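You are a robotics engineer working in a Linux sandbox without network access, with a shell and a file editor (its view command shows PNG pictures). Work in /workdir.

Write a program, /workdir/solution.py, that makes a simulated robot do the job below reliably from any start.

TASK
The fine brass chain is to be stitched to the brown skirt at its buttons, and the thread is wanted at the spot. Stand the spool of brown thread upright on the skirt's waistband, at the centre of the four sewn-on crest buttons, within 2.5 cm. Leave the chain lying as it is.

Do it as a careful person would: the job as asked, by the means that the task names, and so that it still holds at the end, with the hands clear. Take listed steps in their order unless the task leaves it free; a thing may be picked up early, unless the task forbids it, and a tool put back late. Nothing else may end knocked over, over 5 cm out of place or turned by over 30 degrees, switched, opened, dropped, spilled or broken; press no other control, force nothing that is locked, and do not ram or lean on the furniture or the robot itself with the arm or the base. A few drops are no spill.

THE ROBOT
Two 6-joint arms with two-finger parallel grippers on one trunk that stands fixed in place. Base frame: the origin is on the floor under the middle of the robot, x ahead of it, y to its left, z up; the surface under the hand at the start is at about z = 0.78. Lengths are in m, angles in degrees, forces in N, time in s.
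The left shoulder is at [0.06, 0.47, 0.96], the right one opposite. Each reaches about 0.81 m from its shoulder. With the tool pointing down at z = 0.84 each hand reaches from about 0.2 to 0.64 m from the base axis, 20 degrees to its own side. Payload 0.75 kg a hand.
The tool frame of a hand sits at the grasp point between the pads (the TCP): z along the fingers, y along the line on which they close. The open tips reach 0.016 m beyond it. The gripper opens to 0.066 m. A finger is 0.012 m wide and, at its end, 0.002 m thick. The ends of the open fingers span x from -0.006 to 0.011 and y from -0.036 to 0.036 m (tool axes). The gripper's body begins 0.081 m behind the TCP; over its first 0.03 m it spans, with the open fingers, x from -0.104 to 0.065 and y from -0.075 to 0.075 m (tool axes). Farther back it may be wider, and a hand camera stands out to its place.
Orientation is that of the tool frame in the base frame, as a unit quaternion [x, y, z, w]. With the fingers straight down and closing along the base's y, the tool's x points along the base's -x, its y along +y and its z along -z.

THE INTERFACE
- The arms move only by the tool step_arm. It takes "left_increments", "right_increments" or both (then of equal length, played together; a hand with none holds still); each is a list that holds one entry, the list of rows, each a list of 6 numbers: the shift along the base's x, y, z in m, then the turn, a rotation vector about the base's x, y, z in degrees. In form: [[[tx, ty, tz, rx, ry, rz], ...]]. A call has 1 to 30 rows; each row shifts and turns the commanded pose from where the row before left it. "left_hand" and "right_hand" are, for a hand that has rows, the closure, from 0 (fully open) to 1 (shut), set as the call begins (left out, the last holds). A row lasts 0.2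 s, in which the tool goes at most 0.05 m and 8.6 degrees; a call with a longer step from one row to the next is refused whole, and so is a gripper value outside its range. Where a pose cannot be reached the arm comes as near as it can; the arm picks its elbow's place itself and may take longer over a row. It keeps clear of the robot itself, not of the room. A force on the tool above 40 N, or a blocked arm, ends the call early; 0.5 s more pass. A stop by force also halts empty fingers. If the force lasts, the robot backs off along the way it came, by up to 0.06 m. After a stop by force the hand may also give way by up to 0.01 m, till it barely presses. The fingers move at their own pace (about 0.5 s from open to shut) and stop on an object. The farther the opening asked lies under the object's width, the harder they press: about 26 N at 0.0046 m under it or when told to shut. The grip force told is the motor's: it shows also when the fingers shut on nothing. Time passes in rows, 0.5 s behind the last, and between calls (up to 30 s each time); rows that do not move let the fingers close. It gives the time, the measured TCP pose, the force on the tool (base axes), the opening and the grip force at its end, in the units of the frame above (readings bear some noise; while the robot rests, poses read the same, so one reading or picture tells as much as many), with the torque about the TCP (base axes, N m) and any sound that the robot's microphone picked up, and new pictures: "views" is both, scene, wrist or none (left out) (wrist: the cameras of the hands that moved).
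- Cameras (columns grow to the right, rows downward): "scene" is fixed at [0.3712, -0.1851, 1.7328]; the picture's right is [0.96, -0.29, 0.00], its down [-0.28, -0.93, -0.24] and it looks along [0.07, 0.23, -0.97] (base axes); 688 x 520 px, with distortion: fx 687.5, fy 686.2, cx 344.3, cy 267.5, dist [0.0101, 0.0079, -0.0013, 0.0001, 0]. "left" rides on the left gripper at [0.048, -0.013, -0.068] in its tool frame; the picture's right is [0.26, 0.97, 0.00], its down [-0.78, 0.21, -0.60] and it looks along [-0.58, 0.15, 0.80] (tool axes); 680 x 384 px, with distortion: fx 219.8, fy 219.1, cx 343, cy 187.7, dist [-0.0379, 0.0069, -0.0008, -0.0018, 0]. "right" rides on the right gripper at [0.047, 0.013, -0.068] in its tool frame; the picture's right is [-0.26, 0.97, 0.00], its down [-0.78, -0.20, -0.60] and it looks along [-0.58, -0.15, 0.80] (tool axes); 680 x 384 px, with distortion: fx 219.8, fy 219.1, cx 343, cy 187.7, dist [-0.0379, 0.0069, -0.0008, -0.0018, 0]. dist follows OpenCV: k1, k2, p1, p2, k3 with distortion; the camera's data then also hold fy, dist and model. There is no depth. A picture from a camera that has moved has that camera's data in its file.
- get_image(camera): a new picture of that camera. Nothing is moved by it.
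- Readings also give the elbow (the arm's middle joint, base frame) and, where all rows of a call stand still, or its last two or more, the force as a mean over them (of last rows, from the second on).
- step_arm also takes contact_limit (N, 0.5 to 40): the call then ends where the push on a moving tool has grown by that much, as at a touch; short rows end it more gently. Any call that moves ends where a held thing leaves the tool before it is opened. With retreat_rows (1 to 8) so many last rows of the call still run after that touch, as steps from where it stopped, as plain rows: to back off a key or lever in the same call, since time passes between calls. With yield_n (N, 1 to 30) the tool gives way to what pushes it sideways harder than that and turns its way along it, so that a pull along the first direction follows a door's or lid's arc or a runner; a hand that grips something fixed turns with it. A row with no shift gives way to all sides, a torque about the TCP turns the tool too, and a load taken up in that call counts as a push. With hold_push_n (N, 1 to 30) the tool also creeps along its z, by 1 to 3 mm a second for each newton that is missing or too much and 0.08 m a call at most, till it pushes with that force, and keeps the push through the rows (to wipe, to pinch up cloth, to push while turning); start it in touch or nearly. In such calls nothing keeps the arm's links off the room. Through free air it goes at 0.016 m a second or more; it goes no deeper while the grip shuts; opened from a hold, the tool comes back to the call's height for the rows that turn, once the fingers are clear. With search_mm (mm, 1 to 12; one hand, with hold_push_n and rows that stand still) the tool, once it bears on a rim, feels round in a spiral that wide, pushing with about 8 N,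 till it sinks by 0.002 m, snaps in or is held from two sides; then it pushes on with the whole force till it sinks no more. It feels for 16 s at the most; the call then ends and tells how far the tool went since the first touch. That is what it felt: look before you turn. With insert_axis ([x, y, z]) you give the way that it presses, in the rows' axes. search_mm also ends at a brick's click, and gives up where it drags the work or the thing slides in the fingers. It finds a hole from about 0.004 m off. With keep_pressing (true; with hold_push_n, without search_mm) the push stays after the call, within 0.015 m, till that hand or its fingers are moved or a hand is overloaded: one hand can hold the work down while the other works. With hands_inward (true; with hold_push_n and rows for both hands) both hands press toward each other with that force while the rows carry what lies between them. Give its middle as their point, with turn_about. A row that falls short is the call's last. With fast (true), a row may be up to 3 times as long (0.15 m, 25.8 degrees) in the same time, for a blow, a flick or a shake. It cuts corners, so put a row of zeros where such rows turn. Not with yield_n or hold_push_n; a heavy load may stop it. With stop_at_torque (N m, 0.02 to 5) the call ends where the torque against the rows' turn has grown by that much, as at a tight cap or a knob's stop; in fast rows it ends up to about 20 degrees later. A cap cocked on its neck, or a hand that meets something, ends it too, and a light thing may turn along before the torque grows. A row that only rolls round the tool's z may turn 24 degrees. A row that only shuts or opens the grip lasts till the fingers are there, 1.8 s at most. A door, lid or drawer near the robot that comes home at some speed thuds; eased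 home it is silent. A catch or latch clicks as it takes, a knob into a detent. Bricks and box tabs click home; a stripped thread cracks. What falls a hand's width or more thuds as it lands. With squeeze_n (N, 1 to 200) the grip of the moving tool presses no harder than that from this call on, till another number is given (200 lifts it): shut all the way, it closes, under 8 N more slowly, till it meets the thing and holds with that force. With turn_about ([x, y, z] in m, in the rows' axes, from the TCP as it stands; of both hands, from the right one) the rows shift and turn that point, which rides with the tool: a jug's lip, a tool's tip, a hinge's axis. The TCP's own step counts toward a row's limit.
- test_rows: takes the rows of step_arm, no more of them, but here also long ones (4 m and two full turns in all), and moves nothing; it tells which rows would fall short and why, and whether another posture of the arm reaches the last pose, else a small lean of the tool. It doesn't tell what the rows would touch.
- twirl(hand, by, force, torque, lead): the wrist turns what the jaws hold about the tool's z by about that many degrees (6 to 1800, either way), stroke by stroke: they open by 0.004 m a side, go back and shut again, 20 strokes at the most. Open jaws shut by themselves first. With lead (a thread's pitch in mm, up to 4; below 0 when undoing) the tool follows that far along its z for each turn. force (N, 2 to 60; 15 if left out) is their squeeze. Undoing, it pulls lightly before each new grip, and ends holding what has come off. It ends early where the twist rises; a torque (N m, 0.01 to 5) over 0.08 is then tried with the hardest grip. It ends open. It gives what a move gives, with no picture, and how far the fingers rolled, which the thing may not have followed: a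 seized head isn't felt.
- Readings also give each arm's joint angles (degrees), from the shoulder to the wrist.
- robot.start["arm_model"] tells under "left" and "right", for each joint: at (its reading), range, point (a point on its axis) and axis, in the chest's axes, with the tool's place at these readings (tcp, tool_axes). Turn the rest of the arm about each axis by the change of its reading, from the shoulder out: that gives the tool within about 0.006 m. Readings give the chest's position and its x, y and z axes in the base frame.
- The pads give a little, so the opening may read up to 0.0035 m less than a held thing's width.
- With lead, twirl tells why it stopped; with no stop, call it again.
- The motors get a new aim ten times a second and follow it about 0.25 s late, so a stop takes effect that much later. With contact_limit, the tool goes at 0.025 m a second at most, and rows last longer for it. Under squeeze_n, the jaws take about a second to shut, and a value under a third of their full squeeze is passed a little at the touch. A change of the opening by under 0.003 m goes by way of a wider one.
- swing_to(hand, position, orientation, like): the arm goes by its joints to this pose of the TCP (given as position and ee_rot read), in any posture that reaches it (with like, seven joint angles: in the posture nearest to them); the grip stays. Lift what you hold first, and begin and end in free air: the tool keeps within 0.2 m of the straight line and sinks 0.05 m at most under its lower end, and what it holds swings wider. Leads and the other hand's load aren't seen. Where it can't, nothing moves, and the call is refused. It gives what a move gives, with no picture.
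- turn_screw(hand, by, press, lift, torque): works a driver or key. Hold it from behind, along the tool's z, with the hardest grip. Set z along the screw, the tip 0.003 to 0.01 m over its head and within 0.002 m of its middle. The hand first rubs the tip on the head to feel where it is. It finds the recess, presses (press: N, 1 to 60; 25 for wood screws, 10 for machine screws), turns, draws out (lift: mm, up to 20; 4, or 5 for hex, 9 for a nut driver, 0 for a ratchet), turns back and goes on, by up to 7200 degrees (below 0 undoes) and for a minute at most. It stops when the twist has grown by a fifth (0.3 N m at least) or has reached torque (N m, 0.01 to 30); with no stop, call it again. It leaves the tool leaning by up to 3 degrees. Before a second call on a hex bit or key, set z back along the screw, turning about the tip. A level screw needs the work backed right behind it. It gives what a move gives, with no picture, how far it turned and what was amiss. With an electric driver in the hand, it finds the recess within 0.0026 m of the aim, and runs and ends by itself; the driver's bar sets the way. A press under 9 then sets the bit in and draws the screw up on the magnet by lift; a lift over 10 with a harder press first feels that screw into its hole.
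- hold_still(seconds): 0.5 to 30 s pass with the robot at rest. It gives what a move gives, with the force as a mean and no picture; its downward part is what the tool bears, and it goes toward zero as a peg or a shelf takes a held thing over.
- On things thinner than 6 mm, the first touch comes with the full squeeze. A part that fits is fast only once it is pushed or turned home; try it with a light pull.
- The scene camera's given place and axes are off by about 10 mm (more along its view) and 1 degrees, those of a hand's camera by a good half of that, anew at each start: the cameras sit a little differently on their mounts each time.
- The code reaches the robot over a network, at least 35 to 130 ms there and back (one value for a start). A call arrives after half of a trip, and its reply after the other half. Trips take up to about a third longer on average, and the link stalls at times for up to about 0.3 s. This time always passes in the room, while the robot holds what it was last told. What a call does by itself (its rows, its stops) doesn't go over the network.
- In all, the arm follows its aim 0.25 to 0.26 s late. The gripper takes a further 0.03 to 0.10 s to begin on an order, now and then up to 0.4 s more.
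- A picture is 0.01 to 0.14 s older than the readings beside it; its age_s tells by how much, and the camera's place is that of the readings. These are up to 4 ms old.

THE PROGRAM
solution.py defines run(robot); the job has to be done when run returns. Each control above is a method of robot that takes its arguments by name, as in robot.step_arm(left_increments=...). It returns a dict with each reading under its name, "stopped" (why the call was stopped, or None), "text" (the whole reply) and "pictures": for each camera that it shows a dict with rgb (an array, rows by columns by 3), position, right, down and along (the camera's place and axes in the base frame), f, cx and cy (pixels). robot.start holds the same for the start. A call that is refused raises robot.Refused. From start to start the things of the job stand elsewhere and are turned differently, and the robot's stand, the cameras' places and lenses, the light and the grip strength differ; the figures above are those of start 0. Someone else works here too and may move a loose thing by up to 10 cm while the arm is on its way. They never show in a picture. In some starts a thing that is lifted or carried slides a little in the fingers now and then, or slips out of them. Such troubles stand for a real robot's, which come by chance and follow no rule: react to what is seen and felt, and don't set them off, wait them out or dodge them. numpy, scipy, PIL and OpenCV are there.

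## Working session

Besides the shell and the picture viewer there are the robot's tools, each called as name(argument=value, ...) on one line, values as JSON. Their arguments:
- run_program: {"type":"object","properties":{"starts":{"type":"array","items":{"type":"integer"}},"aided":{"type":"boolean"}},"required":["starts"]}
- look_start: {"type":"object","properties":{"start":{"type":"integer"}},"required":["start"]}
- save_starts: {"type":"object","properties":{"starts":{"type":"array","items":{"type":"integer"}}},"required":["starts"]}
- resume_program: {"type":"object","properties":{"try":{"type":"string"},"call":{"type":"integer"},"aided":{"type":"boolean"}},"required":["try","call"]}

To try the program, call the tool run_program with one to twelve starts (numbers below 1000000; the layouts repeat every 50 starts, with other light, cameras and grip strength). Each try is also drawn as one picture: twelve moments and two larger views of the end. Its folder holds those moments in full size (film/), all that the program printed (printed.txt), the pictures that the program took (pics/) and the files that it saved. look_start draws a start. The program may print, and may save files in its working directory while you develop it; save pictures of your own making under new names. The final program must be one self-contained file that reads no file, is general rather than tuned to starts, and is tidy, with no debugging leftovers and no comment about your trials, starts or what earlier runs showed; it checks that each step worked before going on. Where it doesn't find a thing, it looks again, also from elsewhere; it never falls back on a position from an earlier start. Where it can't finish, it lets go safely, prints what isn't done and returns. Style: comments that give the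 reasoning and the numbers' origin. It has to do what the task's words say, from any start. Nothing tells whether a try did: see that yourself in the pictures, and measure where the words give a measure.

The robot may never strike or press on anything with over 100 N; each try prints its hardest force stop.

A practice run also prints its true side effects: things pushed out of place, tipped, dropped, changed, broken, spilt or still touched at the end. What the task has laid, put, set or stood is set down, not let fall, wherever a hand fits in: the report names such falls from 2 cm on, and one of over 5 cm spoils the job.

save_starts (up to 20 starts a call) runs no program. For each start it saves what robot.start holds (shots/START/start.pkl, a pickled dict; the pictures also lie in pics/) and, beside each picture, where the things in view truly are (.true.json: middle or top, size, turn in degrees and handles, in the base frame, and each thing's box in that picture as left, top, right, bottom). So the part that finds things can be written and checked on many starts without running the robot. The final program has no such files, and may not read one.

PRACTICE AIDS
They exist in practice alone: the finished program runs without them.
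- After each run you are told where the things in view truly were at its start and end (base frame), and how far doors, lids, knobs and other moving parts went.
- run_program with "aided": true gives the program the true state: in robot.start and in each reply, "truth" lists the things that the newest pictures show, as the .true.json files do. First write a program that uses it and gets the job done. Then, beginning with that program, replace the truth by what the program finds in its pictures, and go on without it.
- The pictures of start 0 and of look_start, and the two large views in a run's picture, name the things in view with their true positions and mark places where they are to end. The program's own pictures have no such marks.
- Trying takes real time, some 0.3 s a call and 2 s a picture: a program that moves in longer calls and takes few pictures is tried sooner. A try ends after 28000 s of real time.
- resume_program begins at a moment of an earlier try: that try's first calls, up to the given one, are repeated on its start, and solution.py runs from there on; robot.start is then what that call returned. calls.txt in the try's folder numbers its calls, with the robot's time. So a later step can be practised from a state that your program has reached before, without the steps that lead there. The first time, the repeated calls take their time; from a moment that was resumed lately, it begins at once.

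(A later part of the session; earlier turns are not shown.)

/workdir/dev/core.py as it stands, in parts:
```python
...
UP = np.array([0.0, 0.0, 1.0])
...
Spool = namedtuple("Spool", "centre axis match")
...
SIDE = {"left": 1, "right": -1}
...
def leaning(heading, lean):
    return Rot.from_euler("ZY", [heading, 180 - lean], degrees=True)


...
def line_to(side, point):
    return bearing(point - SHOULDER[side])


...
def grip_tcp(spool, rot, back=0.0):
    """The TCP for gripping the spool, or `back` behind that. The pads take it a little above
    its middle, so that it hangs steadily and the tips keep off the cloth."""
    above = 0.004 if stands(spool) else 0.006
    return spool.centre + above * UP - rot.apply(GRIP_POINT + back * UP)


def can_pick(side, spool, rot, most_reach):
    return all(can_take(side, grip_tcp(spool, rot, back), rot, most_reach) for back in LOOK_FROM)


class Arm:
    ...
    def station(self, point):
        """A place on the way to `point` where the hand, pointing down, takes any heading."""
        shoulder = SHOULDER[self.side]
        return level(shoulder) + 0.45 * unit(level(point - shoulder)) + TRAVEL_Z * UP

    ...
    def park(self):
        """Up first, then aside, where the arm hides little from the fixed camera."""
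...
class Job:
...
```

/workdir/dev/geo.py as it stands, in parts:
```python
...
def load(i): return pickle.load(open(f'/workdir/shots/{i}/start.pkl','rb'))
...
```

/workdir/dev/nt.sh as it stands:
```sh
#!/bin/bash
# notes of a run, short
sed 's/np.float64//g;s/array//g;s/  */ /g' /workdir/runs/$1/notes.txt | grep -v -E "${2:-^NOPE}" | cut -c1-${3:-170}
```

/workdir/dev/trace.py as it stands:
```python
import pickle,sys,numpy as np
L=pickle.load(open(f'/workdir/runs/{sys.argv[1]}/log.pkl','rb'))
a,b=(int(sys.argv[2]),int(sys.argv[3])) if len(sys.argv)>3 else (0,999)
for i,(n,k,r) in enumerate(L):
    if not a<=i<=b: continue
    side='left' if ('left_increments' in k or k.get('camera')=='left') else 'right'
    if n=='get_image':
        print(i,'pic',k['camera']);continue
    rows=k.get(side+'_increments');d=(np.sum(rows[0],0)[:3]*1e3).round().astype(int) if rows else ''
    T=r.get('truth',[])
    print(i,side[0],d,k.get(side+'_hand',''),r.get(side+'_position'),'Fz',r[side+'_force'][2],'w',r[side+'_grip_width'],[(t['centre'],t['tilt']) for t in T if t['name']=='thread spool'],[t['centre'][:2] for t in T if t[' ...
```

run_program(starts=[20,21,22,23], aided=true)

```text
start 20: the program ran to its end; ended at 180 s after 122 calls; force stops 0; side effects: none; picture: runs/013_start20/film.png
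truly, at the start (base frame, m): thread spool middle [0.333, -0.03, 0.801], turned 135.0 degrees; gathered skirt middle [0.742, -0.105, 0.786], its own corners [[0.598, 0.048, 0.789], [0.614, -0.261, 0.789], [0.997, -0.377, 0.783], [0.99, 0.156, 0.783]], 100% lying open; fine brass chain middle [0.668, -0.038, 0.788]; sewn crest button middle [0.627, -0.155, 0.787], turned -93.0 degrees; spare crest button middle [0.53, 0.3, 0.785], turned -70.0 degrees; sewn crest button middle [0.62, -0.061, 0.786], turned -89.0 degrees; sewn crest button middle [0.661, -0.154, 0.786], turned -97.0 degrees; spare crest button middle [0.585, 0.31, 0.785], turned -150.0 degrees; sewn crest button middle [0.655, -0.059, 0.786], turned -58.0 degrees; chain-nose pliers grip middle [0.714, -0.221, 0.788], turned to 20.8 degrees (shut 21.0, open 0.0); chain-nose pliers middle [0.73, -0.205, 0.787], turned 135.0 degrees; chain-nose pliers middle [0.714, 0.014, 0.788], turned -103.0 degrees; large cog charm middle [0.64, -0.492, 0.783], turned -40.0 degrees; chain-nose pliers grip middle [0.735, 0.011, 0.788], turned to 17.0 degrees (shut 17.0, open 0.0)
truly, at the end (base frame, m): thread spool middle [0.647, -0.107, 0.805], turned 106.0 degrees; gathered skirt middle [0.742, -0.105, 0.786], its own corners [[0.598, 0.048, 0.789], [0.614, -0.261, 0.789], [0.997, -0.377, 0.783], [0.99, 0.156, 0.783]], 100% lying open; fine brass chain middle [0.668, -0.038, 0.788]; spare crest button middle [0.515, 0.26, 0.785], turned 40.0 degrees; spare crest button middle [0.53, 0.3, 0.785], turned -70.0 degrees; spare crest button middle [0.585, 0.31, 0.785], turned -150.0 degrees; white dish middle [0.54, 0.46, 0.79], turned -90.0 degrees; large cog charm middle [0.585, -0.485, 0.783], turned -90.0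 degrees; sewn crest button middle [0.627, -0.155, 0.787], turned -93.0 degrees
truly, parts that move: chain-nose pliers grip turns from 21 (shut) to 0 (open) degrees: 20.8 at the start, 20.8 to 20.8 on the way, 20.8 at the end; chain-nose pliers grip turns from 17 (shut) to 0 (open) degrees: 17 at the start, 17 to 17 on the way, 17 at the end; chain-nose pliers grip turns from 21 (shut) to 0 (open) degrees: 20.8 at the start, 20.8 to 20.8 on the way, 20.8 at the end; chain-nose pliers grip turns from 17 (shut) to 0 (open) degrees: 17 at the start, 17 to 17 on the way, 17 at the end
Trouble: the spool is no longer where it was seen.
Done: the spool stands 7 mm from the buttons' centre.

start 21: the program ran to its end; ended at 176 s after 130 calls; force stops 0; side effects: none; picture: runs/013_start21/film.png
truly, at the start (base frame, m): thread spool middle [0.427, 0.052, 0.801], turned 126.0 degrees; gathered skirt middle [0.742, -0.105, 0.786], its own corners [[0.598, 0.048, 0.789], [0.614, -0.262, 0.789], [0.997, -0.377, 0.783], [0.99, 0.156, 0.783]], 100% lying open; fine brass chain middle [0.668, -0.038, 0.788]; spare crest button middle [0.515, 0.26, 0.785], turned 40.0 degrees; spare crest button middle [0.53, 0.3, 0.785], turned -70.0 degrees; spare crest button middle [0.585, 0.31, 0.785], turned -150.0 degrees; sewn crest button middle [0.627, -0.155, 0.787], turned -93.0 degrees; sewn crest button middle [0.661, -0.154, 0.786], turned -97.0 degrees; sewn crest button middle [0.62, -0.061, 0.786], turned -89.0 degrees; white dish middle [0.54, 0.46, 0.79], turned -90.0 degrees; large cog charm middle [0.585, -0.485, 0.783], turned -90.0 degrees; sewn crest button middle [0.655, -0.059, 0.786], turned -58.0 degrees; chain-nose pliers grip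 middle [0.714, -0.222, 0.788], turned to 20.8 degrees (shut 21.0, open 0.0); marking chalk middle [0.723, 0.283, 0.786], turned -70.0 degrees; chain-nose pliers middle [0.714, 0.014, 0.788], turned -103.0 degrees; chain-nose pliers middle [0.73, -0.205, 0.787], turned 135.0 degrees
truly, at the end (base frame, m): thread spool middle [0.648, -0.106, 0.805], turned 64.0 degrees; gathered skirt middle [0.742, -0.105, 0.786], its own corners [[0.598, 0.048, 0.789], [0.614, -0.262, 0.789], [0.997, -0.377, 0.783], [0.99, 0.156, 0.783]], 100% lying open; fine brass chain middle [0.668, -0.038, 0.788]; spare crest button middle [0.515, 0.26, 0.785], turned 40.0 degrees; spare crest button middle [0.53, 0.3, 0.785], turned -70.0 degrees; spare crest button middle [0.585, 0.31, 0.785], turned -150.0 degrees; white dish middle [0.54, 0.46, 0.79], turned -90.0 degrees; large cog charm middle [0.585, -0.485, 0.783], turned -90.0 degrees; sewn crest button middle [0.627, -0.155, 0.787], turned -93.0 degrees; small cog charm middle [0.61, -0.518, 0.783], turned -65.0 degrees
truly, parts that move: chain-nose pliers grip turns from 21 (shut) to 0 (open) degrees: 20.8 at the start, 20.8 to 20.8 on the way, 20.8 at the end; chain-nose pliers grip turns from 17 (shut) to 0 (open) degrees: 17 at the start, 17 to 17 on the way, 17 at the end; chain-nose pliers grip turns from 17 (shut) to 0 (open) degrees: 17 at the start, 17 to 17 on the way, 17 at the end; chain-nose pliers grip turns from 21 (shut) to 0 (open) degrees: 20.8 at the start, 20.8 to 20.8 on the way, 20.8 at the end
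Done: the spool stands 6 mm from the buttons' centre.

start 22: the program ran to its end; ended at 311 s after 178 calls; force stops 0; side effects: none; picture: runs/013_start22/film.png
truly, at the start (base frame, m): thread spool middle [0.34, 0.065, 0.801], turned 107.0 degrees; gathered skirt middle [0.742, -0.105, 0.786], its own corners [[0.598, 0.048, 0.789], [0.614, -0.262, 0.789], [0.997, -0.377, 0.783], [0.99, 0.156, 0.783]], 100% lying open; fine brass chain middle [0.668, -0.038, 0.788]; spare crest button middle [0.515, 0.26, 0.785], turned 40.0 degrees; sewn crest button middle [0.627, -0.155, 0.787], turned -93.0 degrees; sewn crest button middle [0.62, -0.061, 0.786], turned -89.0 degrees; spare crest button middle [0.53, 0.3, 0.785], turned -70.0 degrees; sewn crest button middle [0.661, -0.154, 0.786], turned -97.0 degrees; sewn crest button middle [0.655, -0.059, 0.786], turned -58.0 degrees; spare crest button middle [0.585, 0.31, 0.785], turned -150.0 degrees; chain-nose pliers grip middle [0.714, -0.222, 0.788], turned to 20.8 degrees (shut 21.0, open 0.0); chain-nose pliers middle [0.73, -0.205, 0.787], turned 135.0 degrees
truly, at the end (base frame, m): thread spool middle [0.225, 0.093, 0.801], turned 119.0 degrees; gathered skirt middle [0.742, -0.105, 0.786], its own corners [[0.598, 0.048, 0.789], [0.614, -0.262, 0.789], [0.997, -0.377, 0.783], [0.99, 0.156, 0.783]], 100% lying open; fine brass chain middle [0.668, -0.038, 0.788]; spare crest button middle [0.515, 0.26, 0.785], turned 40.0 degrees; spare crest button middle [0.53, 0.3, 0.785], turned -70.0 degrees; spare crest button middle [0.585, 0.31, 0.785], turned -150.0 degrees; white dish middle [0.54, 0.46, 0.79], turned -90.0 degrees; large cog charm middle [0.585, -0.485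, 0.783], turned -90.0 degrees; sewn crest button middle [0.627, -0.155, 0.787], turned -93.0 degrees
truly, parts that move: chain-nose pliers grip turns from 21 (shut) to 0 (open) degrees: 20.8 at the start, 20.8 to 20.8 on the way, 20.8 at the end; chain-nose pliers grip turns from 17 (shut) to 0 (open) degrees: 17 at the start, 17 to 17 on the way, 17 at the end
Trouble: the left arm fell short of its pose.
Trouble: the left arm fell short of its pose.
Trouble: the left arm fell short of its pose.
Trouble: the left arm fell short of its pose.
Trouble: the left arm fell short of its pose.
Trouble: the left arm fell short of its pose.
Trouble: the left arm fell short of its pose.
Trouble: the left arm fell short of its pose.
Trouble: the left arm fell short of its pose.
Trouble: the left arm fell short of its pose.
Trouble: the left arm fell short of its pose.
Trouble: the left arm fell short of its pose.
Not done: the spool was not seen standing at the centre of the four buttons.

start 23: the program crashed; ended at 48 s after 25 calls; force stops 0; side effects: none; picture: runs/013_start23/film.png
truly, at the start (base frame, m): thread spool middle [0.395, 0.002, 0.801], turned -5.0 degrees; gathered skirt middle [0.742, -0.105, 0.786], its own corners [[0.598, 0.048, 0.789], [0.614, -0.262, 0.789], [0.997, -0.377, 0.783], [0.99, 0.156, 0.783]], 100% lying open; fine brass chain middle [0.668, -0.038, 0.788]; spare crest button middle [0.515, 0.26, 0.785], turned 40.0 degrees; spare crest button middle [0.53, 0.3, 0.785], turned -70.0 degrees; sewn crest button middle [0.62, -0.061, 0.786], turned -89.0 degrees; sewn crest button middle [0.655, -0.059, 0.786], turned -58.0 degrees; spare crest button middle [0.585, 0.31, 0.785], turned -150.0 degrees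; sewn crest button middle [0.627, -0.155, 0.787], turned -93.0 degrees; chain-nose pliers middle [0.714, 0.014, 0.788], turned -103.0 degrees; sewn crest button middle [0.661, -0.154, 0.786], turned -97.0 degrees; chain-nose pliers grip middle [0.735, 0.011, 0.788], turned to 17.0 degrees (shut 17.0, open 0.0)
truly, at the end (base frame, m): thread spool middle [0.44, 0.078, 0.801], turned -7.0 degrees; gathered skirt middle [0.742, -0.105, 0.786], its own corners [[0.598, 0.048, 0.789], [0.614, -0.262, 0.789], [0.997, -0.377, 0.783], [0.99, 0.156, 0.783]], 100% lying open; fine brass chain middle [0.668, -0.038, 0.788]; spare crest button middle [0.515, 0.26, 0.785], turned 40.0 degrees; spare crest button middle [0.53, 0.3, 0.785], turned -70.0 degrees; spare crest button middle [0.585, 0.31, 0.785], turned -150.0 degrees; white dish middle [0.54, 0.46, 0.79], turned -90.0 degrees; sewn crest button middle [0.62, -0.061, 0.786], turned -89.0 degrees; sewn crest button middle [0.627, -0.155, 0.787], turned -93.0 degrees
truly, parts that move: chain-nose pliers grip turns from 17 (shut) to 0 (open) degrees: 17 at the start, 17 to 17 on the way, 17 at the end; chain-nose pliers grip turns from 21 (shut) to 0 (open) degrees: 20.8 at the start, 20.8 to 20.8 on the way, 20.8 at the end; chain-nose pliers grip turns from 17 (shut) to 0 (open) degrees: 17 at the start, 17 to 17 on the way, 17 at the end; chain-nose pliers grip turns from 21 (shut) to 0 (open) degrees: 20.8 at the start, 20.8 to 20.8 on the way, 20.8 at the end
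Traceback (most recent call last):
  File "solution.py", line 1088, in run
    _real_run(_r)
    ~~~~~~~~~^^^^
  File "solution.py", line 1113, in _real_run
    job.set_on_table(arm)
    ~~~~~~~~~~~~~~~~^^^^^
  File "solution.py", line 893, in set_on_table
    self.set_down(arm, lowest(self.as_held(arm)) - TABLE_Z)
                              ~~~~~~~~~~~~^^^^^
  File "solution.py", line 760, in as_held
    centre, axis, match = self.in_hand
    ^^^^^^^^^^^^^^^^^^^
TypeError: cannot unpack non-iterable NoneType object
```

```bash
cd /workdir/dev; for s in 22 23; do echo == $s; ./nt.sh 013_start$s "leg|table" 220 | head -24; done; python trace.py 013_start23 0 30 | cut -c1-150
```

```text
== 22
4 calib right [-0.0021 -0.0016 0.0056] 1.0 ([0.34, 0.065, 0.801], 0)
7 pick [0.343 0.059 0.796] [-0.04 0.01 1. ] 0.9 miss [10.8 4.1 68.7] ([0.34, 0.065, 0.801], 0)
9 pick [0.341 0.06 0.797] [-0.04 0.01 1. ] 0.88 miss [-4.1 5.2 49.7] ([0.34, 0.065, 0.801], 0)
11 pick [0.341 0.062 0.798] [-0.04 0.01 1. ] 0.76 miss [-5.9 -1.1 -4.9] ([0.34, 0.065, 0.801], 0)
13 pick [0.342 0.062 0.798] [-0.04 0.01 1. ] 0.72 miss [ 1.3 -0.8 0. ] ([0.34, 0.065, 0.801], 0)
17 held [ 0.0069 -0.0016 0.0088] [-0.27 0.04 -0.96] 0.57 0.0218 ([0.336, 0.062, 0.83], 2)
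25 down [11.6 10.3 9.4 9.5 9.2 8.2] ([0.224, 0.091, 0.814], 1)
30 SCENARIO READY ([0.225, 0.093, 0.801], 0)
33 survey [0.238 0.094 0.803] [ 0. -0. 1.] 0.92 [ 0.652 -0.105 0.788] [0.006 0. 0. ] 0.4588 [[0.36, 0.1], [0.36, -0.1]] ([0.225, 0.093, 0.801], 0)
34 calib left [-0.003 0.0053 0.0094] 1.0 ([0.225, 0.093, 0.801], 0)
37 pick [0.221 0.1 0.799] [0.01 0. 1. ] 0.86 miss [ 11.7 -14.6 67.9] ([0.225, 0.093, 0.801], 0)
39 pick [0.223 0.097 0.798] [ 0.01 -0.02 1. ] 0.8 miss [-2.7 0.7 52.4] ([0.225, 0.093, 0.801], 0)
40 STOP None ["left hand out of reach, approached as far as the arm can: row 3 (row 3: the arm would meet the robot's body; short by 0.007 m and 0.0 degrees)"] ([0.225, 0.093, 0.801], 0)
46 survey [0.238 0.094 0.803] [ 0.01 -0. 1. ] 0.91 [ 0.652 -0.105 0.788] [0.006 0. 0. ] 0.4588 [[0.36, 0.1], [0.36, -0.1]] ([0.225, 0.093, 0.801], 0)
49 pick [0.222 0.1 0.798] [0.01 0.01 1. ] 0.87 miss [ 14.5 -17.8 62.7] ([0.225, 0.093, 0.801], 0)
51 pick [0.223 0.097 0.798] [ 0.01 -0.02 1. ] 0.8 miss [-3.5 -0.9 51.9] ([0.225, 0.093, 0.801], 0)
52 STOP None ["left hand out of reach, approached as far as the arm can: row 3 (row 3: the arm would meet the robot's body; short by 0.009 m and 0.0 degrees)"] ([0.225, 0.093, 0.801], 0)
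58 survey [0.238 0.094 0.803] [ 0. -0. 1.] 0.92 [ 0.652 -0.105 0.788] [0.006 0. 0. ] 0.4588 [[0.36, 0.1], [0.36, -0.1]] ([0.225, 0.093, 0.801], 0)
61 pick [0.222 0.101 0.798] [0.01 0. 1. ] 0.87 miss [ 15.1 -20.2 61.2] ([0.225, 0.093, 0.801], 0)
63 pick [0.223 0.098 0.798] [ 0.01 -0.02 1. ] 0.8 miss [-3.7 0.3 52.4] ([0.225, 0.093, 0.801], 0)
64 STOP None ["left hand out of reach, approached as far as the arm can: row 3 (row 3: the arm would meet the robot's body; short by 0.011 m and 0.0 degrees)"] ([0.225, 0.093, 0.801], 0)
70 survey [0.238 0.095 0.801] [ 0. -0. 1.] 0.91 [ 0.652 -0.105 0.788] [0.006 0. 0. ] 0.46 [[0.36, 0.1], [0.36, -0.1]] ([0.225, 0.093, 0.801], 0)
73 pick [0.222 0.1 0.798] [0.01 0. 1. ] 0.88 miss [ 11.7 -17.6 61.4] ([0.225, 0.093, 0.801], 0)
75 pick [0.223 0.097 0.798] [ 0.01 -0.02 1. ] 0.77 miss [-2. -0.2 51.2] ([0.225, 0.093, 0.801], 0)
== 23
4 calib right [0.0001 0.0047 0.005 ] 0.9166666666666666 ([0.395, 0.002, 0.801], 0)
7 pick [0.396 0.002 0.799] [-0.02 -0.01 1. ] 0.92 miss [-2.9 -7.1 69.6] ([0.395, 0.002, 0.801], 0)
9 setup the spool is no longer where it was seen ([0.44, 0.078, 0.801], 0)
17 STOP None ['right hand out of reach, approached as far as the arm can: row 7 (row 7: the arm is stretched; short by 0.013 m and 1.0 degrees)'] ([0.44, 0.078, 0.801], 0)
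17 setup the right arm fell short of its pose ([0.44, 0.078, 0.801], 0)
22 STOP None ['right hand out of reach, approached as far as the arm can: row 7 (row 7: the arm is stretched; short by 0.016 m and 1.0 degrees)'] ([0.44, 0.078, 0.801], 0)
22 setup the right arm fell short of its pose ([0.44, 0.078, 0.801], 0)
0 r   [0.3198, -0.1522, 1.067] Fz 0.3 w 0.0659 [([0.395, 0.002, 0.801], 0)] [[0.742, -0.105]] 
1 l [-45 221  57]  [0.3043, 0.2957, 1.0328] Fz 4.4 w 0.0659 [([0.395, 0.002, 0.801], 0)] [[0.742, -0.105]] 
2 r [ -20 -148  -37]  [0.3011, -0.2982, 1.0303] Fz 5.1 w 0.0659 [([0.395, 0.002, 0.801], 0)] [[0.742, -0.105]] 
3 pic scene
4 r [0 0 0]  [0.3005, -0.299, 1.0297] Fz 3.3 w 0.0659 [([0.395, 0.002, 0.801], 0)] [[0.742, -0.105]] 
5 r [ 27 192 -60]  [0.327, -0.1112, 0.9728] Fz -4.8 w 0.0659 [([0.395, 0.002, 0.801], 0)] [[0.742, -0.105]] 
6 r [ 60  82 -50]  [0.386, -0.0274, 0.925] Fz 6.4 w 0.0659 [([0.395, 0.002, 0.801], 0)] [[0.742, -0.105]] 
7 r [0 0 0]  [0.3862, -0.0274, 0.9243] Fz 5.0 w 0.0659 [([0.395, 0.002, 0.801], 0)] [[0.742, -0.105]] 
8 r [  9  19 -67]  [0.3953, -0.0134, 0.8517] Fz 1.7 w 0.0659 [([0.44, 0.078, 0.801], 0)] [[0.742, -0.105]] 
9 r [0 0 0]  [0.3954, -0.0131, 0.8515] Fz 2.1 w 0.0659 [([0.44, 0.078, 0.801], 0)] [[0.742, -0.105]] 
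10 r [ 0  0 45]  [0.3938, -0.0135, 0.8715] Fz -8.1 w 0.0659 [([0.44, 0.078, 0.801], 0)] [[0.742, -0.105]] 
11 r [ 0  0 25]  [0.3945, -0.0122, 0.8962] Fz -8.3 w 0.0659 [([0.44, 0.078, 0.801], 0)] [[0.742, -0.105]] 
12 r [0 0 0] 0.0 [0.395, -0.0118, 0.8972] Fz -8.5 w 0.0659 [([0.44, 0.078, 0.801], 0)] [[0.742, -0.105]] 
13 r [-72 -99  48]  [0.3257, -0.107, 0.958] Fz -1.7 w 0.0659 [([0.44, 0.078, 0.801], 0)] [[0.742, -0.105]] 
14 r [ -25 -194   60]  [0.3003, -0.2959, 1.0291] Fz 2.9 w 0.0659 [([0.44, 0.078, 0.801], 0)] [[0.742, -0.105]] 
15 pic scene
16 r [ 18 198 -60]  [0.316, -0.1057, 0.9722] Fz -5.6 w 0.0659 [([0.44, 0.078, 0.801], 0)] [[0.742, -0.105]] 
17 r [108 154 -51]  [0.4166, 0.0374, 0.9581] Fz -0.8 w 0.0659 [([0.44, 0.078, 0.801], 0)] [[0.742, -0.105]] 
18 r [ -98 -139   12]  [0.3215, -0.0982, 0.9579] Fz 2.5 w 0.0659 [([0.44, 0.078, 0.801], 0)] [[0.742, -0.105]] 
19 r [ -19 -198   60]  [0.3032, -0.2955, 1.0285] Fz 2.8 w 0.0659 [([0.44, 0.078, 0.801], 0)] [[0.742, -0.105]] 
20 pic scene
21 r [ 18 198 -60]  [0.3183, -0.1023, 0.9724] Fz -5.1 w 0.0659 [([0.44, 0.078, 0.801], 0)] [[0.742, -0.105]] 
22 r [108 154 -51]  [0.4173, 0.0397, 0.9574] Fz -0.1 w 0.0659 [([0.44, 0.078, 0.801], 0)] [[0.742, -0.105]] 
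23 r [-62 -37   0]  [0.3572, 0.0018, 0.9394] Fz 1.7 w 0.0659 [([0.44, 0.078, 0.801], 0)] [[0.742, -0.105]] 
24 r [-62 -37   9]  [0.2959, -0.0335, 0.9532] Fz 1.0 w 0.0659 [([0.44, 0.078, 0.801], 0)] [[0.742, -0.105]] 
25 r [-62 -37  -2]  [0.233, -0.0689, 0.9569] Fz 0.9 w 0.0659 [([0.44, 0.078, 0.801], 0)] [[0.742, -0.105]] 
```

```bash
cd /workdir/dev; cat core.py > ../solution.py; cat >> ../solution.py <<'E'

import pickle
def run(robot):
    job=Job(robot)
    for a in job.arms.values(): a.park()
    out=[]
    for side,x,y in [('right',0.22,-0.08),('right',0.22,0.0),('right',0.22,0.09),('left',0.22,0.09),('right',0.25,0.0),('right',0.25,0.09),('left',0.25,0.12),('right',0.28,0.0),('right',0.28,0.1),('left',0.22,0.2)]:
        arm=job.arms[side]
        s=Spool(np.array([x,y,0.796]),UP,1)
        for off in (-50,-25,0,25):
            for lean in (45,25,10,0):
                h=line_to(side,s.centre)+SIDE[side]*off; rot=leaning(h,lean)
                start=grip_tcp(s,rot,0.11)
                poses=[(arm.station(start),leaning(h,0)),(start+0.04*UP,rot),(start,rot),(grip_tcp(s,rot),rot)]
                rows=[];p,r=arm.aim,arm.aim_rot
                for q,t in poses:
                    rows.append(np.r_[q-p,(t*r.inv()).as_rotvec(degrees=True)].tolist());p,r=q,t
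                rep=robot.test_rows(**{side+'_increments':[rows]})
                out.append((side,x,y,off,lean,can_pick(side,s,rot,0.6),{k:v for k,v in rep.items()}))
    pickle.dump(out,open('probe.pkl','wb'))
E
```

```text
(no output)
```

run_program(starts=[22], aided=true)

```text
start 22: the program ran to its end; ended at 14 s after 162 calls; force stops 0; side effects: none; picture: runs/014_start22/film.png
truly, at the start (base frame, m): thread spool middle [0.34, 0.065, 0.801], turned 107.0 degrees; gathered skirt middle [0.742, -0.105, 0.786], its own corners [[0.598, 0.048, 0.789], [0.614, -0.262, 0.789], [0.997, -0.377, 0.783], [0.99, 0.156, 0.783]], 100% lying open; fine brass chain middle [0.668, -0.038, 0.788]; spare crest button middle [0.515, 0.26, 0.785], turned 40.0 degrees; sewn crest button middle [0.627, -0.155, 0.787], turned -93.0 degrees; sewn crest button middle [0.62, -0.061, 0.786], turned -89.0 degrees; spare crest button middle [0.53, 0.3, 0.785], turned -70.0 degrees; sewn crest button middle [0.661, -0.154, 0.786], turned -97.0 degrees; sewn crest button middle [0.655, -0.059, 0.786], turned -58.0 degrees; spare crest button middle [0.585, 0.31, 0.785], turned -150.0 degrees; chain-nose pliers grip middle [0.714, -0.222, 0.788], turned to 20.8 degrees (shut 21.0, open 0.0); chain-nose pliers middle [0.73, -0.205, 0.787], turned 135.0 degrees
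truly, at the end (base frame, m): thread spool middle [0.34, 0.065, 0.801], turned 107.0 degrees; gathered skirt middle [0.742, -0.105, 0.786], its own corners [[0.598, 0.048, 0.789], [0.614, -0.262, 0.789], [0.997, -0.377, 0.783], [0.99, 0.156, 0.783]], 100% lying open; fine brass chain middle [0.668, -0.038, 0.788]; spare crest button middle [0.515, 0.26, 0.785], turned 40.0 degrees; spare crest button middle [0.53, 0.3, 0.785], turned -70.0 degrees; spare crest button middle [0.585, 0.31, 0.785], turned -150.0 degrees; white dish middle [0.54, 0.46, 0.79], turned -90.0 degrees; large cog charm middle [0.585, -0.485, 0.783], turned -90.0 degrees; sewn crest button middle [0.627, -0.155, 0.787], turned -93.0 degrees
truly, parts that move: chain-nose pliers grip turns from 21 (shut) to 0 (open) degrees: 20.8 at the start, 20.8 to 20.8 on the way, 20.8 at the end
```

```bash
cd /workdir/dev; python - <<'E'
import pickle,re,collections
O=pickle.load(open('../runs/014_start22/probe.pkl','rb'))
print(O[0][-1]);print(O[3][-1])
K=collections.Counter(re.sub(r'[\d.]+','#',o[-1]['text']) for o in O)
for k,n in K.most_common(8): print(n,repr(k)[:420])
E
```

```text
{'stopped': None, 'text': 'every row is in reach', 'every row is in reach': '', 'truth': [{'name': 'thread spool', 'centre': [0.34, 0.065, 0.801], 'size': [0.028, 0.028, 0.043], 'yaw': 107.0, 'tilt': 0, 'foot_top_z': [0.78, 0.823]}, {'name': 'gathered skirt', 'centre': [0.742, -0.105, 0.786], 'corners': [[0.997, -0.377, 0.783], [0.99, 0.156, 0.783], [0.598, 0.048, 0.789], [0.614, -0.262, 0.789]], 'top_z': 0.795, 'own_corners': [[0.598, 0.048, 0.789], [0.614, -0.262, 0.789], [0.997, -0.377, 0.783], [0.99, 0.156, 0.783]], 'lies_open': 1.0}, {'name': 'fine brass chain', 'centre': [0.668, -0.038, 0.788], 'corners': [[0.714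, -0.102, 0.79], [0.633, 0.029, 0.794], [0.63, 0.027, 0.794], [0.714, -0.102, 0.79]], 'top_z': 0.794}, {'name': 'spare crest button', 'centre': [0.515, 0.26, 0.785], 'size': [0.021, 0.021, 0.006], 'yaw': 40.0, 'tilt': 180, 'foot_top_z': [0.782, 0.788]}, {'name': 'spare crest button', 'centre': [0.53, 0.3, 0.785], 'size': [0.021, 0.021, 0.006], 'yaw': -70.0, 'tilt': 180, 'foot_top_z': [0.782, 0.788]}, {'name': 'spare crest button', 'centre': [0.585, 0.31, 0.785], 'size': [0.021, 0.021, 0.006], 'yaw': -150.0, 'tilt': 180, 'foot_top_z': [0.782, 0.788]}, {'name': 'white dish', 'centre': [0.54, 0.46, 0.79], 'size': [0.1, 0.098, 0.02], 'yaw': -90.0, 'tilt': 0, 'foot_top_z': [0.78, 0.8]}, {'name': 'sewn crest button', 'centre': [0.627, -0.155, 0.787], 'size': [0.021, 0.021, 0.006], 'yaw': -93.0, 'tilt': 1, 'foot_top_z': [0.784, 0.789]}], 'pictures': {}}
{'stopped': None, 'text': "right hand would fall short: row 4 (row 4: the arm would meet the robot's body; short by 0.018 m and 0.0 degrees; no clear posture reaches the last pose from here; it does with the tool turned by [-14.0, 27.0, 0.0] degrees about the base axes)", 'right hand would fall short': "row 4 (row 4: the arm would meet the robot's body; short by 0.018 m and 0.0 degrees; no clear posture reaches the last pose from here; it does with the tool turned by [-14.0, 27.0, 0.0] degrees about the base axes)", 'truth': [{'name': 'thread spool', 'centre': [0.34, 0.065, 0.801], 'size': [0.028, 0.028, 0.043], 'yaw': 107.0, 'tilt': 0, 'foot_top_z': [0.78, 0.823]}, {'name': 'gathered skirt', 'centre': [0.742, -0.105, 0.786], 'corners': [[0.997, -0.377, 0.783], [0.99, 0.156, 0.783], [0.598, 0.048, 0.789], [0.614, -0.262, 0.789]], 'top_z': 0.795, 'own_corners': [[0.598, 0.048, 0.789], [0.614, -0.262, 0.789], [0.997, -0.377, 0.783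], [0.99, 0.156, 0.783]], 'lies_open': 1.0}, {'name': 'fine brass chain', 'centre': [0.668, -0.038, 0.788], 'corners': [[0.714, -0.102, 0.79], [0.633, 0.029, 0.794], [0.63, 0.027, 0.794], [0.714, -0.102, 0.79]], 'top_z': 0.794}, {'name': 'spare crest button', 'centre': [0.515, 0.26, 0.785], 'size': [0.021, 0.021, 0.006], 'yaw': 40.0, 'tilt': 180, 'foot_top_z': [0.782, 0.788]}, {'name': 'spare crest button', 'centre': [0.53, 0.3, 0.785], 'size': [0.021, 0.021, 0.006], 'yaw': -70.0, 'tilt': 180, 'foot_top_z': [0.782, 0.788]}, {'name': 'spare crest button', 'centre': [0.585, 0.31, 0.785], 'size': [0.021, 0.021, 0.006], 'yaw': -150.0, 'tilt': 180, 'foot_top_z': [0.782, 0.788]}, {'name': 'white dish', 'centre': [0.54, 0.46, 0.79], 'size': [0.1, 0.098, 0.02], 'yaw': -90.0, 'tilt': 0, 'foot_top_z': [0.78, 0.8]}, {'name': 'sewn crest button', 'centre': [0.627, -0.155, 0.787], 'size': [0.021, 0.021, 0.006], 'yaw': -93.0, 'tilt': 1, 'foot_top_z': [0.784, 0.789]}], 'pictures': {}}
71 'every row is in reach'
28 "right hand would fall short: row # (row #: the arm would meet the robot's body; short by # m and # degrees; no clear posture reaches the last pose from here; it does with the tool turned by [-#, #, #] degrees about the base axes)"
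11 "left hand would fall short: row # (row #: the arm would meet the robot's body; short by # m and # degrees; no clear posture reaches the last pose from here; it does with the tool turned by [-#, #, -#] degrees about the base axes)"
9 "left hand would fall short: row # (row #: the arm would meet the robot's body; short by # m and # degrees; no clear posture reaches the last pose from here; it does with the tool turned by [#, #, -#] degrees about the base axes)"
8 "right hand would fall short: row # (row #: the arm would meet the robot's body; short by # m and # degrees; no clear posture reaches the last pose from here; it does with the tool turned by [#, #, #] degrees about the base axes)"
5 "right hand would fall short: row # (row #: the arm would meet the robot's body; short by # m and # degrees; no clear posture reaches the last pose from here)"
4 'right hand would fall short: row #, # (row #: the arm is stretched; short by # m and # degrees; another posture of the arm reaches the last pose)'
3 "left hand would fall short: row # (row #: the arm would meet the robot's body; short by # m and # degrees; no clear posture reaches the last pose from here; it does with the tool turned by [#, #, #] degrees about the base axes)"
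```

```bash
cd /workdir/dev; python - <<'E'
import pickle,re,collections,itertools
O=pickle.load(open('../runs/014_start22/probe.pkl','rb'))
print('off -50 | -25 | 0 | 25 ; leans 45 25 10 0; * = my model says yes')
for k,g in itertools.groupby(O,key=lambda o:o[:3]):
    row=''
    for i,o in enumerate(g):
        t=o[-1]['text']
        if 'every row' in t: c=' ok'
        else: c=('B' if 'body' in t else 'S' if 'stretched' in t else '?')+'%02d'%(1000*float(re.findall(r'short by ([\d.]+)',t)[-1]))
        row+=c+('*' if o[5] else ' ')+(' |' if i%4==3 else ' ')
    print('%-5s %.2f %5.2f'%k,row)
E
```

```text
off -50 | -25 | 0 | 25 ; leans 45 25 10 0; * = my model says yes
right 0.22 -0.08  ok* B08* B14* B18* |B35  B22* B17* B18* |?28  B35* B24* B18* |B57  B29* B12*  ok* |
right 0.22  0.00  ok* B05* B14* B20* |B31  B18* B15* B18* |?24  B33* B25* B20* |B57  B30* B15* B05* |
right 0.22  0.09  ok* B03* B12* S16  |B26  B15* B17* S14  |B49  B32* B24* S14  |B57  B31* B17* S12  |
left  0.22  0.09  ok* B08* B16* B20* |B35  B21* B18* B20* |?28  B35* B24* B20* |B55  B29* B11*  ok* |
right 0.25  0.00  ok*  ok*  ok*  ok* | ok   ok*  ok*  ok* |?19   ok*  ok*  ok* |B18   ok*  ok*  ok* |
right 0.25  0.09  ok*  ok*  ok* S25  | ok   ok*  ok* S24  |B11   ok*  ok* S23  |B18   ok*  ok* S21  |
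left  0.25  0.12  ok*  ok*  ok*  ok* | ok   ok*  ok*  ok* |?26   ok*  ok*  ok* |B17   ok*  ok*  ok* |
right 0.28  0.00  ok*  ok*  ok*  ok* | ok*  ok*  ok*  ok* |?18   ok*  ok*  ok* | ok   ok*  ok*  ok* |
right 0.28  0.10  ok*  ok* S10* S45  | ok*  ok*  ok* S43  | ok   ok*  ok* S43  | ok   ok*  ok* S42  |
left  0.22  0.20 B05  B12* B17* B22* |B43  B27* B21* B18* |?110  B35  B22* B15* |B55  B23* B03*  ok* |
```

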